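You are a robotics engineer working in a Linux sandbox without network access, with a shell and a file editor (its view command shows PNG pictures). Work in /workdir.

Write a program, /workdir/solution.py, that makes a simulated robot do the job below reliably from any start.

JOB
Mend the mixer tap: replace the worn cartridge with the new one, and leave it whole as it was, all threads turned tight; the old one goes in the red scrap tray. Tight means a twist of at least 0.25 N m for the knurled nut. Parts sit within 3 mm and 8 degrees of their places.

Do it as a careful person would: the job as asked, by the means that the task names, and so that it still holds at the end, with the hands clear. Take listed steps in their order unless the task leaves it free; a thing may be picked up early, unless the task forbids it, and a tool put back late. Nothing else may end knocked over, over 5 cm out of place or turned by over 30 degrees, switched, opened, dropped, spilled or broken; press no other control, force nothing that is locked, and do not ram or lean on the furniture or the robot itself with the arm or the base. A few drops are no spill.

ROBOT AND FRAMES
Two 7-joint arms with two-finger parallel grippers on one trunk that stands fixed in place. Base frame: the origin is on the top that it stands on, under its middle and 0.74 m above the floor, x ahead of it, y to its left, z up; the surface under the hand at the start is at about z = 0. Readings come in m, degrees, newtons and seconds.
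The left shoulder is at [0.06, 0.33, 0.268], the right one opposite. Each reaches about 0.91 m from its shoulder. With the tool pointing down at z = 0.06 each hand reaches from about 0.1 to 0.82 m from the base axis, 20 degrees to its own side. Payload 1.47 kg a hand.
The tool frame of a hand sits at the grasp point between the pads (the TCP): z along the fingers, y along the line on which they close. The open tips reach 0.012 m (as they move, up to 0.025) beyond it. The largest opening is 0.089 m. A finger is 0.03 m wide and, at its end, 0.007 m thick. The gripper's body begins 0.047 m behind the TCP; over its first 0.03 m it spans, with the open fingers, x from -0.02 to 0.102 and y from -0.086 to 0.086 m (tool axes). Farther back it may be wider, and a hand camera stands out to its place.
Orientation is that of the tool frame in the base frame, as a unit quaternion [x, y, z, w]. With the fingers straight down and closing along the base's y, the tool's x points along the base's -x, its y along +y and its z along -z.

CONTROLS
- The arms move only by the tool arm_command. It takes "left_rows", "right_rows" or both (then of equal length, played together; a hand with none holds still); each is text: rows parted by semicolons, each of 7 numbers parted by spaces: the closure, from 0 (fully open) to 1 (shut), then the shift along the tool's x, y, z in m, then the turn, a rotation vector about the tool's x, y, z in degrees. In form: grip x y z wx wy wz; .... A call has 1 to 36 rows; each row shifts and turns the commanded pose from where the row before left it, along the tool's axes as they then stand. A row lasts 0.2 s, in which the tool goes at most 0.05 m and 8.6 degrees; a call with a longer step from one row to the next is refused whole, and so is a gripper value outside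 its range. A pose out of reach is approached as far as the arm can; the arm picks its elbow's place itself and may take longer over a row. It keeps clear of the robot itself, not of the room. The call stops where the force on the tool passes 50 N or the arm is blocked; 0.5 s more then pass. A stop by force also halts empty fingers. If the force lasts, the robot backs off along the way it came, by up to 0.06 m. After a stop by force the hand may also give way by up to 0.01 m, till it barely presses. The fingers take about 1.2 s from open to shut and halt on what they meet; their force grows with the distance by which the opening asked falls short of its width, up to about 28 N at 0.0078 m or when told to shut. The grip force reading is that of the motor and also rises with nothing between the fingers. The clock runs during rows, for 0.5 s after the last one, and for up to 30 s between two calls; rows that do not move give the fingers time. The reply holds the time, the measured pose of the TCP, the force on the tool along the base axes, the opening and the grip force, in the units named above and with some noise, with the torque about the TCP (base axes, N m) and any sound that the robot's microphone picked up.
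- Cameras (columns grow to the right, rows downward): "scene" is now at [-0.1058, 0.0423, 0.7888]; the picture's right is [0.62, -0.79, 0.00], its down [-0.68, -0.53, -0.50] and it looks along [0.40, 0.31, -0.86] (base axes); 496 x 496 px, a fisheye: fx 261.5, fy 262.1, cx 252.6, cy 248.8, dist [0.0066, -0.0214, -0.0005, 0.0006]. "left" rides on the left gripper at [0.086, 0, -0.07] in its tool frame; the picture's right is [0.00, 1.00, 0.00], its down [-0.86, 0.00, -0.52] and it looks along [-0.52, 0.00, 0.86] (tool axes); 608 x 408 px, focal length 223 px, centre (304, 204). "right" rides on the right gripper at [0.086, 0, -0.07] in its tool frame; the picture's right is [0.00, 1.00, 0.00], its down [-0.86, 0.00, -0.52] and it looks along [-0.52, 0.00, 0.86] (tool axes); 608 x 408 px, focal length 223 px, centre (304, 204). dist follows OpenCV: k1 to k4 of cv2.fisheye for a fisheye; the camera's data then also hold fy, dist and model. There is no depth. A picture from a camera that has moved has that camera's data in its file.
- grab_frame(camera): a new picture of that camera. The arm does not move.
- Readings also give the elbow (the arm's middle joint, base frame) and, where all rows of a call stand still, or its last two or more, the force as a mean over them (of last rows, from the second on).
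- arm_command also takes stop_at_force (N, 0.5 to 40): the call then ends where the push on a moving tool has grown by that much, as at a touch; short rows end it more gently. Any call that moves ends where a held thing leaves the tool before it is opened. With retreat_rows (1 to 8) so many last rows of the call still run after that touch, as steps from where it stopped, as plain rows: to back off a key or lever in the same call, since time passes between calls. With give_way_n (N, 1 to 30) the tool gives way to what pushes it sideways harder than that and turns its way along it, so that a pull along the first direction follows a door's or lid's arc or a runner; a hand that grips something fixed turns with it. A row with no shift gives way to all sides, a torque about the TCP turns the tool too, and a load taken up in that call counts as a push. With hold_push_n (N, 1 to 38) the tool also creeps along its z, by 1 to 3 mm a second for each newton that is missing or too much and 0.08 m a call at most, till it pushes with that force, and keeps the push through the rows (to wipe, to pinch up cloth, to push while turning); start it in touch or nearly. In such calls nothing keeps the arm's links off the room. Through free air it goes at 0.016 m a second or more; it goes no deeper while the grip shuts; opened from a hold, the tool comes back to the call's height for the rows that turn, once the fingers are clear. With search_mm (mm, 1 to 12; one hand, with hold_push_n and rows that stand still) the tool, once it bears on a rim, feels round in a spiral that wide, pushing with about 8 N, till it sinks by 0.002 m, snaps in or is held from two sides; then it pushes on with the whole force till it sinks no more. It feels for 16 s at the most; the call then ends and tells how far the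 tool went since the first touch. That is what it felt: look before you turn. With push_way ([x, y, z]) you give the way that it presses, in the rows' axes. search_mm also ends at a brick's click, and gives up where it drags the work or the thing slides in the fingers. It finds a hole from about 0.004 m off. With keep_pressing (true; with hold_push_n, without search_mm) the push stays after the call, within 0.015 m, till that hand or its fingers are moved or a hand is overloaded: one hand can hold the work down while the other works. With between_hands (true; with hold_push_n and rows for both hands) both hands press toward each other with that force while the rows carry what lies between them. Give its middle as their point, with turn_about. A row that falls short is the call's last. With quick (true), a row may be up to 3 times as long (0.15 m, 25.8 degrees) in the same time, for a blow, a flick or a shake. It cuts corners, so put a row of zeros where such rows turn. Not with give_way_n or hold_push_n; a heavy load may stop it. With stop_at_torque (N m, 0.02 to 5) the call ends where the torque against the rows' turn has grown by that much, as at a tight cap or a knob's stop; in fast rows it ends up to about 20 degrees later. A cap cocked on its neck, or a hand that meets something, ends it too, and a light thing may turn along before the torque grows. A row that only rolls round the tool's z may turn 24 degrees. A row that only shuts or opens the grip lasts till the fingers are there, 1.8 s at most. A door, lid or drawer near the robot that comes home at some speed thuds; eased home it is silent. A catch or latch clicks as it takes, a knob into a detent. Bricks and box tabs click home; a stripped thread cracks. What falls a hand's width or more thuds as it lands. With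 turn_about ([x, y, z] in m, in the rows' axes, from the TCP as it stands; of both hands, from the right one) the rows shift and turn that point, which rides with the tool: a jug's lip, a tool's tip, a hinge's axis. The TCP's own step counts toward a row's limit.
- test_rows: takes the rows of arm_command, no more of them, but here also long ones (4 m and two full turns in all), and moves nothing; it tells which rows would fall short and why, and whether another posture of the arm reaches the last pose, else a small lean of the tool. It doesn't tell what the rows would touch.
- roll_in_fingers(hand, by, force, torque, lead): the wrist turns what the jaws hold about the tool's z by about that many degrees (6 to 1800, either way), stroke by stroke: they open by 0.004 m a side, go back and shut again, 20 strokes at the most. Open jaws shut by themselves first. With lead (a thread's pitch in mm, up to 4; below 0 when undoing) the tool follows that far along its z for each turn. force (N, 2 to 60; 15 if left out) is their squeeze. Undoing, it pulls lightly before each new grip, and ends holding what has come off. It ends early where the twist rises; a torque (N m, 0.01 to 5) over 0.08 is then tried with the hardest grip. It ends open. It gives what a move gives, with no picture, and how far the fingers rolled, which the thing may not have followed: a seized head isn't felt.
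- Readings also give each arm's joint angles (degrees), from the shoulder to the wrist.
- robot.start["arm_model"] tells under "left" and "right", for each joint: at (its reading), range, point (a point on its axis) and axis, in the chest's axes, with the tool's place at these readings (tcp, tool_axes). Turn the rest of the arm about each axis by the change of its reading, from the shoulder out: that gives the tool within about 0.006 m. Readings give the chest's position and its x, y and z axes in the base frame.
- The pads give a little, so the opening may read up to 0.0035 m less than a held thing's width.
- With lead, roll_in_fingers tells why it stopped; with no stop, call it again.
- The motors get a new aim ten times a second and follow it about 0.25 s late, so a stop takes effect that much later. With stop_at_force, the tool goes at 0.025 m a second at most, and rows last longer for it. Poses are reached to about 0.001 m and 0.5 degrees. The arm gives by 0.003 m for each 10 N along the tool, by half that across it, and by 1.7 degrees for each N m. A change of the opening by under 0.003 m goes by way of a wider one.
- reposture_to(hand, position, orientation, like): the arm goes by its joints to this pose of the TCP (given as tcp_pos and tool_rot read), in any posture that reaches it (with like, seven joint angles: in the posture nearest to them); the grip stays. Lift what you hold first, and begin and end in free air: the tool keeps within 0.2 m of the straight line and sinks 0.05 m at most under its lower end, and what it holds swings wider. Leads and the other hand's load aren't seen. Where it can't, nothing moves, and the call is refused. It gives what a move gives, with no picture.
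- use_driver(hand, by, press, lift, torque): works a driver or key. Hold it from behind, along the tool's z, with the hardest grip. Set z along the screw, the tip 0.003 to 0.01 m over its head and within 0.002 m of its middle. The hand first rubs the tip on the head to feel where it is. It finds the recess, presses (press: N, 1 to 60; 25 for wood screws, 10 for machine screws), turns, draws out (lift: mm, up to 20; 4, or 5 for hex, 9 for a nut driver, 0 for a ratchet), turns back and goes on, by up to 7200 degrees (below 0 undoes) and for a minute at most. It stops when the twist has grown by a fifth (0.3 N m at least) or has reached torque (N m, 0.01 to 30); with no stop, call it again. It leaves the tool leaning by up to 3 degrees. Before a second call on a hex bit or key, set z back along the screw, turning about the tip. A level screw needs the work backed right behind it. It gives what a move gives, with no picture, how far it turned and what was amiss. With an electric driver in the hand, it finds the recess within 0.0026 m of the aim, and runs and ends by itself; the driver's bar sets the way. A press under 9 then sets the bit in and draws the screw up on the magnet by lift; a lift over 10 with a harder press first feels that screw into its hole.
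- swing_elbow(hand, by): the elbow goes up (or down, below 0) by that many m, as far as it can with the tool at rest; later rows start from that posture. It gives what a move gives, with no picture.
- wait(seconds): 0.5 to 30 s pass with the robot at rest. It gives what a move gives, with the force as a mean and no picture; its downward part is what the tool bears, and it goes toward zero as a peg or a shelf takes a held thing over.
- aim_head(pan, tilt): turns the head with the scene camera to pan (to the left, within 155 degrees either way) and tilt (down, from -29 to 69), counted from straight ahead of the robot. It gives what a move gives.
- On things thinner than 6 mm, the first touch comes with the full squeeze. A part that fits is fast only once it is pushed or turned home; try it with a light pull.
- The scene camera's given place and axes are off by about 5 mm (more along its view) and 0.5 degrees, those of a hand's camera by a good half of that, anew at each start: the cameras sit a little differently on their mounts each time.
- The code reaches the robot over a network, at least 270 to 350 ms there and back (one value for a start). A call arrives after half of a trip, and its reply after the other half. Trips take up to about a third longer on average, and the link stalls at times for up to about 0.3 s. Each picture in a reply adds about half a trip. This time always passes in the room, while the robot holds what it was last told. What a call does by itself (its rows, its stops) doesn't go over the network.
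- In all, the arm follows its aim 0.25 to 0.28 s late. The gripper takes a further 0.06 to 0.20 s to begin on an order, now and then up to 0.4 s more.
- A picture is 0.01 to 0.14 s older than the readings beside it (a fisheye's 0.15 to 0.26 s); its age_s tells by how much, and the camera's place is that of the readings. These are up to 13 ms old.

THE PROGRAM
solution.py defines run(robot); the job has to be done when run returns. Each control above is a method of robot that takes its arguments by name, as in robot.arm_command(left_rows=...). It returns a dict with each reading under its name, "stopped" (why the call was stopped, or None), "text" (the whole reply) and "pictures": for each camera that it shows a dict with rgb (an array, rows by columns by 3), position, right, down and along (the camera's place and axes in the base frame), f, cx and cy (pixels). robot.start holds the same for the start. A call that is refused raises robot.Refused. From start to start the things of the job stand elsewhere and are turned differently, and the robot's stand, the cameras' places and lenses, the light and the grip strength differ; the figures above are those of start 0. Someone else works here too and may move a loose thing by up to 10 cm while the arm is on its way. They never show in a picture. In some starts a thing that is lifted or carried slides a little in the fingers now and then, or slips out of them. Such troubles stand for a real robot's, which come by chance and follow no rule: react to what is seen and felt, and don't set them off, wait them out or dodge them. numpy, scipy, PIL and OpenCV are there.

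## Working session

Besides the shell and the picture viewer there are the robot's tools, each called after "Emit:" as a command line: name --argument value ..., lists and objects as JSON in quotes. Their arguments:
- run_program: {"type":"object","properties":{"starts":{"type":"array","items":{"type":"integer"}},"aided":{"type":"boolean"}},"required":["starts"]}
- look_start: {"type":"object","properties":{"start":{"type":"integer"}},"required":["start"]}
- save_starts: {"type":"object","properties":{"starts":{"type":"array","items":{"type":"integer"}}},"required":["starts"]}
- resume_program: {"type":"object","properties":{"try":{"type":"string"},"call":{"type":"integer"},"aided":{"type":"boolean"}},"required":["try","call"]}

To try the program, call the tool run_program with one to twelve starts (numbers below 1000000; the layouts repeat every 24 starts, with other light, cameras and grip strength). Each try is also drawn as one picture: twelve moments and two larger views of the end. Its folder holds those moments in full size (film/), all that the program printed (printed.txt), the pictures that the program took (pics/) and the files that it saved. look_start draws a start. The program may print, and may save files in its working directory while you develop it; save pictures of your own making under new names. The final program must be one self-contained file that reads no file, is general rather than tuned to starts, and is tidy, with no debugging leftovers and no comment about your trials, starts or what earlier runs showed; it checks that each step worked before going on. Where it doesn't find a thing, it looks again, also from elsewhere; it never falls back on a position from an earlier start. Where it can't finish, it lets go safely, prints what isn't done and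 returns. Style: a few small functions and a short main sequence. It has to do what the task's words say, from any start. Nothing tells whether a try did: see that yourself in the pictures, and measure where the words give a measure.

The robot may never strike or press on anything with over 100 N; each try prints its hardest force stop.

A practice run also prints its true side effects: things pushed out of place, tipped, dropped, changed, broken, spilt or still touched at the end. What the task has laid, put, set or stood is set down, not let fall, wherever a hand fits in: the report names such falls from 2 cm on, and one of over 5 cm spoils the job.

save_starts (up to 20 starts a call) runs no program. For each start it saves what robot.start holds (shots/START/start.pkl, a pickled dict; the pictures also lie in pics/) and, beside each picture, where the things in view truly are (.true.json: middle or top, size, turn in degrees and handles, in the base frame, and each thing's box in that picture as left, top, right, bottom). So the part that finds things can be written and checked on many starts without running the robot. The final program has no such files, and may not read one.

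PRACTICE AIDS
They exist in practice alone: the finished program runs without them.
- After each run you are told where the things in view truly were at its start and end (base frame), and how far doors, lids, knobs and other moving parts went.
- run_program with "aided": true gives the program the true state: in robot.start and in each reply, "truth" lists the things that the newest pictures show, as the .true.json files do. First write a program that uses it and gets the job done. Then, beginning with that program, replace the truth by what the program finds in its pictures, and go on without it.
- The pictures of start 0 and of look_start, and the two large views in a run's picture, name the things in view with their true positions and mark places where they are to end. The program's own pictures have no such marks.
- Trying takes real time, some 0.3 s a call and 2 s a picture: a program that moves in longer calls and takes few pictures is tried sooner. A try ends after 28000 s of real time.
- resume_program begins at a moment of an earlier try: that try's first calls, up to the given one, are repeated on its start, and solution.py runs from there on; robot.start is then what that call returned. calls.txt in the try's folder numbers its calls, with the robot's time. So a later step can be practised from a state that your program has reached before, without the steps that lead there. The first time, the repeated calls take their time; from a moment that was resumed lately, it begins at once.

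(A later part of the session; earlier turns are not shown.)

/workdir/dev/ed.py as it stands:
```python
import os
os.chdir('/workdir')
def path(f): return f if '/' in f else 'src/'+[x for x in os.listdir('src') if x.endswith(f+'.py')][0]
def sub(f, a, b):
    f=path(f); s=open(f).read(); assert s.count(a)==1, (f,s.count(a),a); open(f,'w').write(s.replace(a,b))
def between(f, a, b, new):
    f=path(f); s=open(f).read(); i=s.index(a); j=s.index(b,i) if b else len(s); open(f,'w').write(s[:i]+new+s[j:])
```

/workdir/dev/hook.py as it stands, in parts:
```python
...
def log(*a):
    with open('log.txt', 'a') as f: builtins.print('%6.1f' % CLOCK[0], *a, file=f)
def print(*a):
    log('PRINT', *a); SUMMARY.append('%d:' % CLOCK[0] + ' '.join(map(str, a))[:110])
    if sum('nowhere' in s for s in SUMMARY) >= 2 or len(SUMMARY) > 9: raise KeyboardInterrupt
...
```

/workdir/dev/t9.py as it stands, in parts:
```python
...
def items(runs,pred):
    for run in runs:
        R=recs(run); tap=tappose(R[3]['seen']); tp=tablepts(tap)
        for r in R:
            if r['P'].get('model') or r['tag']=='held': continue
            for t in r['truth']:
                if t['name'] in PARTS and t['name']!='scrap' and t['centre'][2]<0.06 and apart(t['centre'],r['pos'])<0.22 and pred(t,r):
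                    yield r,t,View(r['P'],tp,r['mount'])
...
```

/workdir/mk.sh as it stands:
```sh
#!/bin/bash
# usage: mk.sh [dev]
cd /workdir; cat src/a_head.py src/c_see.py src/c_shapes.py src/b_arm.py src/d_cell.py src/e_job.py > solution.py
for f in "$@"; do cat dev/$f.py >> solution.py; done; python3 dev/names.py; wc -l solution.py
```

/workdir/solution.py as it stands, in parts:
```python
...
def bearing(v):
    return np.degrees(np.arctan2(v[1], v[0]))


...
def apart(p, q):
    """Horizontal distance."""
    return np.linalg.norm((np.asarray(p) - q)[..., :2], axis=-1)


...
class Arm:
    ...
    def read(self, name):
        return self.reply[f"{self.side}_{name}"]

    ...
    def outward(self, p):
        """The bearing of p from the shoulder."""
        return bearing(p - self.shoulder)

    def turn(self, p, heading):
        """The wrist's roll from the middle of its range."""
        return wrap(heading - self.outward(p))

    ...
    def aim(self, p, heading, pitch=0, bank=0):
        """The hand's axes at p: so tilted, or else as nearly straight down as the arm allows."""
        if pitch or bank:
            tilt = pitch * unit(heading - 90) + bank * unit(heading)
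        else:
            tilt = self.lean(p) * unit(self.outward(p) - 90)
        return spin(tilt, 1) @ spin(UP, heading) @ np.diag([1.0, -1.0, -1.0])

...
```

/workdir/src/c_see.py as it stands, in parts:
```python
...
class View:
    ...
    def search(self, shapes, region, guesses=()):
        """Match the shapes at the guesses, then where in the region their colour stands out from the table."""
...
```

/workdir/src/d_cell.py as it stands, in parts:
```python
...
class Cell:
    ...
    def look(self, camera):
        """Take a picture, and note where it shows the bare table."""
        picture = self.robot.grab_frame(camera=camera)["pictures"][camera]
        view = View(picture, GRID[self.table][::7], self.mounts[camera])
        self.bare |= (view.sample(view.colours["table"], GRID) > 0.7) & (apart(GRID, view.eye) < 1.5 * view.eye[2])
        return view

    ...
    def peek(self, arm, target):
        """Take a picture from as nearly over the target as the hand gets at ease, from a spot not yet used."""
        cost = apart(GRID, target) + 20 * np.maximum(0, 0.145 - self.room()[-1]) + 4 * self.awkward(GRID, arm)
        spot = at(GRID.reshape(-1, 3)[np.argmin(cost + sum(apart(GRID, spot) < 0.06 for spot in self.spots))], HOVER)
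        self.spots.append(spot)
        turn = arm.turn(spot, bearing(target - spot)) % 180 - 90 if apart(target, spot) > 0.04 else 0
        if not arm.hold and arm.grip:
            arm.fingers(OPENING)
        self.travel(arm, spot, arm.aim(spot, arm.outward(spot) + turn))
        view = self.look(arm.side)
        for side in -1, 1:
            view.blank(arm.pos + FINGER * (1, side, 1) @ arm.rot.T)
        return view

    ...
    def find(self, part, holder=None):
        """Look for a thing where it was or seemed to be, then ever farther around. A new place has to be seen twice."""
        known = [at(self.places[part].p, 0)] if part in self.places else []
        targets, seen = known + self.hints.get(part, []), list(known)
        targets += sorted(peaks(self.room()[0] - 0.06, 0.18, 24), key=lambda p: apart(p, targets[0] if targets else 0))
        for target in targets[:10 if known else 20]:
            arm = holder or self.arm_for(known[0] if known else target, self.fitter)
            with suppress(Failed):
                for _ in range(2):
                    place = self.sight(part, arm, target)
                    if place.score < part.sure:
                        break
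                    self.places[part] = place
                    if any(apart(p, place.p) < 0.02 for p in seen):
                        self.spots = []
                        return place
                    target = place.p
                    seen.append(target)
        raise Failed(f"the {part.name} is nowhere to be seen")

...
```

View /workdir/v/m.png

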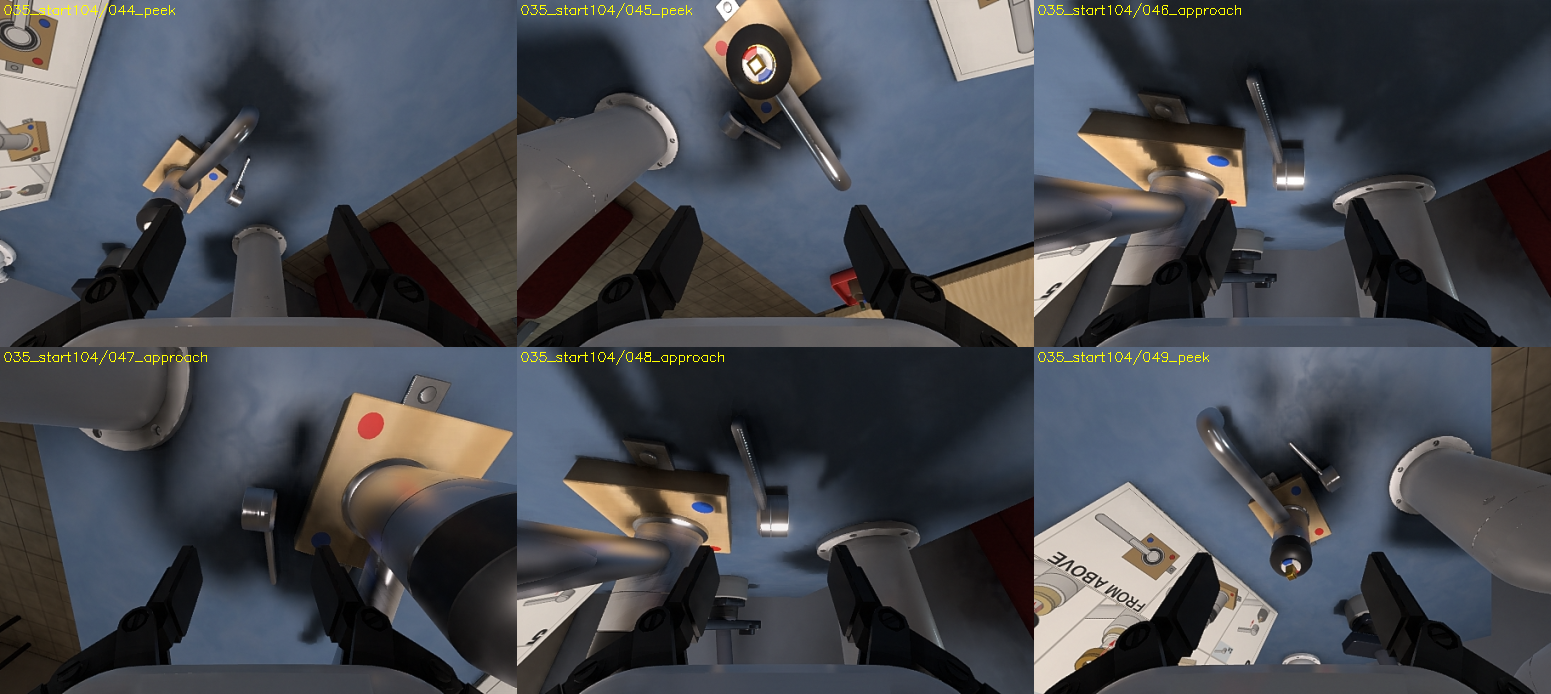

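```bash
cd /workdir; python3 - <<'EOF'
exec(open('/workdir/dev/ed.py').read())
sub('cell','''        turn = arm.turn(spot, bearing(target - spot)) % 180 - 90 if apart(target, spot) > 0.04 else 0
''','''        turns = arm.turn(spot, bearing(target - spot) + np.array([-105, 105])) * (apart(target, spot) > 0.04)
''')
sub('cell','''arm.aim(spot, arm.outward(spot) + turn))
        view = self.look(arm.side)
        for side''','''arm.aim(spot, arm.outward(spot) + min(turns, key=abs)))
        view = self.look(arm.side)
        for side''')
sub('cell','''        targets, seen = known + self.hints.get(part, []), list(known)
''','''        targets = known + self.hints.get(part, [])
        seen = targets[:1]
''')
sub('cell','''apart(p, targets[0] if targets else 0))''','''apart(p, seen[0] if seen else 0))''')
EOF
grep -n -A16 "def peek" src/d_cell.py; grep -n -A22 "def find" src/d_cell.py; ./mk.sh hook; awk 'length>120' solution.py | head -3 | cut -c1-80
```

```text
155:    def peek(self, arm, target):
156-        """Take a picture from as nearly over the target as the hand gets at ease, from a spot not yet used."""
157-        cost = apart(GRID, target) + 20 * np.maximum(0, 0.145 - self.room()[-1]) + 4 * self.awkward(GRID, arm)
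158-        spot = at(GRID.reshape(-1, 3)[np.argmin(cost + sum(apart(GRID, spot) < 0.06 for spot in self.spots))], HOVER)
159-        self.spots.append(spot)
160-        turns = arm.turn(spot, bearing(target - spot) + np.array([-105, 105])) * (apart(target, spot) > 0.04)
161-        if not arm.hold and arm.grip:
162-            arm.fingers(OPENING)
163-        self.travel(arm, spot, arm.aim(spot, arm.outward(spot) + min(turns, key=abs)))
164-        view = self.look(arm.side)
165-        for side in -1, 1:
166-            view.blank(arm.pos + FINGER * (1, side, 1) @ arm.rot.T)
167-        return view
168-
169-    def sight(self, part, arm, target):
170-        """The best match of a thing around the target, with the other things that are seen there painted over."""
171-        view = self.peek(arm, target)
186:    def find(self, part, holder=None):
187-        """Look for a thing where it was or seemed to be, then ever farther around. A new place has to be seen twice."""
188-        known = [at(self.places[part].p, 0)] if part in self.places else []
189-        targets = known + self.hints.get(part, [])
190-        seen = targets[:1]
191-        targets += sorted(peaks(self.room()[0] - 0.06, 0.18, 24), key=lambda p: apart(p, seen[0] if seen else 0))
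192-        for target in targets[:10 if known else 20]:
193-            arm = holder or self.arm_for(known[0] if known else target, self.fitter)
194-            with suppress(Failed):
195-                for _ in range(2):
196-                    place = self.sight(part, arm, target)
197-                    if place.score < part.sure:
198-                        break
199-                    self.places[part] = place
200-                    if any(apart(p, place.p) < 0.02 for p in seen):
201-                        self.spots = []
202-                        return place
203-                    target = place.p
204-                    seen.append(target)
205-        raise Failed(f"the {part.name} is nowhere to be seen")
206-
207-    def sight_dots(self, arm, rough):
208-        """Look at the tap's dots from several sides; give each sighting's view, point on the tap, and pixel."""
unused: ['b_unused']
1221 solution.py
    return Place(at(np.array(t['centre']) - (0.0315 * unit(t['yaw']) if part is 
    return 'score %.2f shape %s at %s err %s yaw %.1f%s%s' % (place.score, part.
        np.round((place.p - q.p)[:2] * 1e3, 1), wrap(place.yaw - q.yaw), ' tilt 
```

Emit:
run_program --starts '[120,121,122,123,127,132,133,135,138,140,143,164]' --aided true

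```text
start 120: the program ran to its end; ended at 461 s after 211 calls; force stops 0; side effects: mt new is still touched; picture: runs/036_start120/film.png
truly, at the start (base frame, m): new cartridge middle [0.764, 0.199, 0.035], turned -131.0 degrees; tap handle middle [0.548, 0.065, 0.15], turned 180.0 degrees; trim dome middle [0.58, 0.065, 0.117], turned 180.0 degrees; scrap top [0.02, 0.195, 0.004], turned 176.0 degrees; leaflet middle [0.548, -0.216, 0.133], turned 162.0 degrees
truly, at the end (base frame, m): new cartridge middle [0.675, 0.021, 0.182], turned 147.0 degrees; tap handle middle [0.289, 0.153, 0.017], turned 76.0 degrees; knurled nut middle [0.641, 0.201, 0.008], turned -92.0 degrees; trim dome middle [0.43, 0.193, 0.014], turned -140.0 degrees; worn cartridge middle [0.022, 0.203, 0.039], turned -151.0 degrees; scrap top [0.02, 0.195, 0.004], turned 176.0 degrees; leaflet middle [0.548, -0.216, 0.133], turned 162.0 degrees
['tap err [ 0.7 -1.3] 0.1', '391:fit new cartridge: the new cartridge slipped from the fingers', '451:fit new cartridge: the left hand did not get through: out of reach', '453:fit new cartridge: the left hand did not get through: out of reach', '454:fit new cartridge: the left hand did not get through: out of reach', '455:fit new cartridge: the left hand did not get through: out of reach', '456:fit new cartridge: the left hand did not get through: out of reach', '458:fit new cartridge: the left hand did not get through: out of reach', '459:fit new cartridge: the left hand did not get through: out of reach', '460:fit new cartridge: the left hand did not get through: out of reach', 'ABORT'] cpu 45 t 460

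start 121: the program ran to its end; ended at 785 s after 367 calls; force stops 0; side effects: none; picture: runs/036_start121/film.png
truly, at the start (base frame, m): new cartridge middle [0.654, 0.209, 0.035], turned -145.0 degrees; tap handle middle [0.548, 0.065, 0.15], turned 180.0 degrees; trim dome middle [0.58, 0.065, 0.117], turned 180.0 degrees; scrap top [0.02, 0.195, 0.004], turned 176.0 degrees; leaflet middle [0.606, -0.14, 0.133], turned -160.0 degrees
truly, at the end (base frame, m): tap handle middle [0.548, 0.065, 0.15], turned 179.0 degrees; trim dome middle [0.58, 0.065, 0.117], turned 133.0 degrees; worn cartridge middle [0.025, 0.203, 0.039], turned 154.0 degrees; scrap top [0.02, 0.195, 0.004], turned 176.0 degrees
['tap err [-0.6 -1.6] 0.1', '473:fit knurled nut: the knurled nut slipped from the fingers', '784:The tap is mended.'] cpu 51 t 784

start 122: the program ran to its end; ended at 784 s after 348 calls; force stops 0; side effects: none; picture: runs/036_start122/film.png
truly, at the start (base frame, m): new cartridge middle [0.534, 0.164, 0.035], turned -47.0 degrees; tap handle middle [0.548, 0.065, 0.15], turned -180.0 degrees; trim dome middle [0.58, 0.065, 0.117], turned 180.0 degrees; scrap top [0.02, 0.195, 0.004], turned 176.0 degrees; leaflet middle [0.581, -0.182, 0.133], turned 162.0 degrees
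truly, at the end (base frame, m): tap handle middle [0.548, 0.065, 0.15], turned -180.0 degrees; trim dome middle [0.58, 0.065, 0.117], turned -170.0 degrees; worn cartridge middle [0.023, 0.203, 0.039], turned -153.0 degrees; scrap top [0.02, 0.195, 0.004], turned 176.0 degrees
['tap err [0.8 0. ] 0.0', '784:The tap is mended.'] cpu 60 t 784

start 123: the program ran to its end; ended at 731 s after 339 calls; force stops 0; side effects: none; picture: runs/036_start123/film.png
truly, at the start (base frame, m): new cartridge middle [0.615, 0.196, 0.035], turned 40.0 degrees; tap handle middle [0.548, 0.065, 0.15], turned -180.0 degrees; trim dome middle [0.58, 0.065, 0.117], turned 180.0 degrees; scrap top [0.02, 0.195, 0.004], turned 176.0 degrees; leaflet middle [0.693, -0.179, 0.133], turned -162.0 degrees
truly, at the end (base frame, m): tap handle middle [0.548, 0.064, 0.15], turned -179.0 degrees; trim dome middle [0.58, 0.065, 0.117], turned -179.0 degrees; worn cartridge middle [0.023, 0.204, 0.039], turned -148.0 degrees; scrap top [0.02, 0.195, 0.004], turned 176.0 degrees
['tap err [-0.3  0. ] -0.3', '730:The tap is mended.'] cpu 60 t 730

start 127: the program ran to its end; ended at 748 s after 343 calls; force stops 0; side effects: none; picture: runs/036_start127/film.png
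truly, at the start (base frame, m): new cartridge middle [0.703, 0.023, 0.035], turned -96.0 degrees; tap handle middle [0.548, 0.065, 0.15], turned 180.0 degrees; trim dome middle [0.58, 0.065, 0.117], turned 180.0 degrees; scrap top [0.02, 0.195, 0.004], turned 176.0 degrees; leaflet middle [0.564, -0.177, 0.133], turned 163.0 degrees
truly, at the end (base frame, m): tap handle middle [0.548, 0.065, 0.15], turned 179.0 degrees; trim dome middle [0.58, 0.065, 0.117], turned -175.0 degrees; worn cartridge middle [0.023, 0.202, 0.039], turned -150.0 degrees; scrap top [0.02, 0.195, 0.004], turned 176.0 degrees
['tap err [ 0.7 -0.8] 0.1', '747:The tap is mended.'] cpu 53 t 747

start 132: the program ran to its end; ended at 1011 s after 474 calls; force stops 0; side effects: none; picture: runs/036_start132/film.png
truly, at the start (base frame, m): new cartridge middle [0.072, -0.09, 0.035], turned 177.0 degrees; tap handle middle [0.235, -0.152, 0.15], turned -90.0 degrees; trim dome middle [0.235, -0.12, 0.117], turned -90.0 degrees; leaflet middle [0.544, -0.181, 0.133], turned -70.0 degrees
truly, at the end (base frame, m): tap handle middle [0.236, -0.152, 0.15], turned -89.0 degrees; trim dome middle [0.235, -0.12, 0.117], turned -120.0 degrees; worn cartridge middle [0.105, -0.68, 0.039], turned -130.0 degrees; scrap top [0.105, -0.68, 0.004], turned -94.0 degrees
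['tap err [0.7 0.5] -0.1', '257:remove knurled nut: the knurled nut slipped from the fingers', '392:fit new cartridge: the new cartridge slipped from the fingers', '495:fit new cartridge: the new cartridge is not where it was', '796:fit trim dome: the trim dome slipped from the fingers', '918:fit handle: the handle slipped from the fingers', '1011:The tap is mended.'] cpu 64 t 1011

start 133: the program ran to its end; ended at 830 s after 368 calls; force stops 0; side effects: mt dome on the floor; picture: runs/036_start133/film.png
truly, at the start (base frame, m): new cartridge middle [0.703, 0.096, 0.035], turned -36.0 degrees; tap handle middle [0.548, 0.065, 0.15], turned 180.0 degrees; trim dome middle [0.58, 0.065, 0.117], turned 180.0 degrees; scrap top [0.02, 0.195, 0.004], turned 176.0 degrees; leaflet middle [0.551, -0.21, 0.133], turned -161.0 degrees
truly, at the end (base frame, m): new cartridge middle [0.581, 0.065, 0.114], turned 179.0 degrees; tap handle middle [0.179, -0.046, 0.017], turned -118.0 degrees; knurled nut middle [0.58, 0.065, 0.113], turned 58.0 degrees; worn cartridge middle [0.023, 0.203, 0.039], turned 154.0 degrees; scrap top [0.02, 0.195, 0.004], turned 176.0 degrees; leaflet middle [0.551, -0.21, 0.133], turned -161.0 degrees
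['tap err [ 0.8 -0.8] 0.0', '127:remove handle: the handle slipped from the fingers', '660:fit trim dome: the trim dome slipped from the fingers', '741:fit trim dome: the trim dome is nowhere to be seen', '829:fit trim dome: the trim dome is nowhere to be seen', 'ABORT'] cpu 109 t 829

start 135: the program ran to its end; ended at 880 s after 397 calls; force stops 0; side effects: none; picture: runs/036_start135/film.png
truly, at the start (base frame, m): new cartridge middle [0.565, -0.078, 0.035], turned 175.0 degrees; tap handle middle [0.548, 0.065, 0.15], turned 180.0 degrees; trim dome middle [0.58, 0.065, 0.117], turned 180.0 degrees; scrap top [0.02, 0.195, 0.004], turned 176.0 degrees; leaflet middle [0.569, -0.319, 0.133], turned -175.0 degrees
truly, at the end (base frame, m): tap handle middle [0.547, 0.066, 0.15], turned 178.0 degrees; trim dome middle [0.58, 0.065, 0.117], turned 176.0 degrees; worn cartridge middle [0.024, 0.203, 0.039], turned -151.0 degrees; scrap top [0.02, 0.195, 0.004], turned 176.0 degrees
['tap err [ 0.9 -0.2] -0.1', '879:The tap is mended.'] cpu 63 t 879

start 138: the program ran to its end; ended at 821 s after 367 calls; force stops 0; side effects: none; picture: runs/036_start138/film.png
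truly, at the start (base frame, m): new cartridge middle [0.762, 0.039, 0.035], turned -79.0 degrees; tap handle middle [0.548, 0.065, 0.15], turned -180.0 degrees; trim dome middle [0.58, 0.065, 0.117], turned 180.0 degrees; scrap top [0.02, 0.195, 0.004], turned 176.0 degrees; leaflet middle [0.6, -0.237, 0.133], turned 165.0 degrees
truly, at the end (base frame, m): tap handle middle [0.548, 0.065, 0.15], turned 179.0 degrees; trim dome middle [0.58, 0.065, 0.117], turned 143.0 degrees; worn cartridge middle [0.021, 0.204, 0.039], turned -165.0 degrees; scrap top [0.02, 0.195, 0.004], turned 176.0 degrees
['tap err [-0.6 -0.5] 0.1', '820:The tap is mended.'] cpu 68 t 820

start 140: the program ran to its end; ended at 802 s after 348 calls; force stops 0; side effects: none; picture: runs/036_start140/film.png
truly, at the start (base frame, m): new cartridge middle [0.311, 0.219, 0.035], turned 67.0 degrees; tap handle middle [0.185, -0.002, 0.15], turned -90.0 degrees; trim dome middle [0.185, 0.03, 0.117], turned -90.0 degrees; leaflet middle [0.533, 0.043, 0.133], turned -109.0 degrees
truly, at the end (base frame, m): tap handle middle [0.185, -0.002, 0.15], turned -90.0 degrees; trim dome middle [0.185, 0.03, 0.117], turned -36.0 degrees; worn cartridge middle [0.055, -0.531, 0.039], turned 13.0 degrees; scrap top [0.055, -0.53, 0.004], turned -94.0 degrees
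['24 REFUSED', 'tap err [-0. -0.] 0.2', '801:The tap is mended.'] cpu 49 t 801

start 143: the program ran to its end; ended at 882 s after 396 calls; force stops 0; side effects: none; picture: runs/036_start143/film.png
truly, at the start (base frame, m): new cartridge middle [0.148, -0.227, 0.035], turned 86.0 degrees; tap handle middle [0.235, -0.152, 0.15], turned -90.0 degrees; trim dome middle [0.235, -0.12, 0.117], turned -90.0 degrees; leaflet middle [0.57, -0.179, 0.133], turned -80.0 degrees
truly, at the end (base frame, m): tap handle middle [0.236, -0.152, 0.15], turned -89.0 degrees; trim dome middle [0.235, -0.12, 0.117], turned -144.0 degrees; worn cartridge middle [0.107, -0.679, 0.039], turned -158.0 degrees; scrap top [0.105, -0.68, 0.004], turned -94.0 degrees
['tap err [1.3 0.3] 0.3', '121:remove handle: the handle slipped from the fingers', '558:fit knurled nut: the knurled nut slipped from the fingers', '881:The tap is mended.'] cpu 64 t 881

start 164: the program ran to its end; ended at 751 s after 345 calls; force stops 0; side effects: none; picture: runs/036_start164/film.png
truly, at the start (base frame, m): new cartridge middle [0.311, 0.219, 0.035], turned 67.0 degrees; tap handle middle [0.185, -0.002, 0.15], turned -90.0 degrees; trim dome middle [0.185, 0.03, 0.117], turned -90.0 degrees; leaflet middle [0.533, 0.043, 0.133], turned -109.0 degrees
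truly, at the end (base frame, m): tap handle middle [0.186, -0.002, 0.15], turned -88.0 degrees; trim dome middle [0.185, 0.03, 0.117], turned -80.0 degrees
['tap err [0.1 0.9] -0.1', '750:The tap is mended.'] cpu 47 t 750
```

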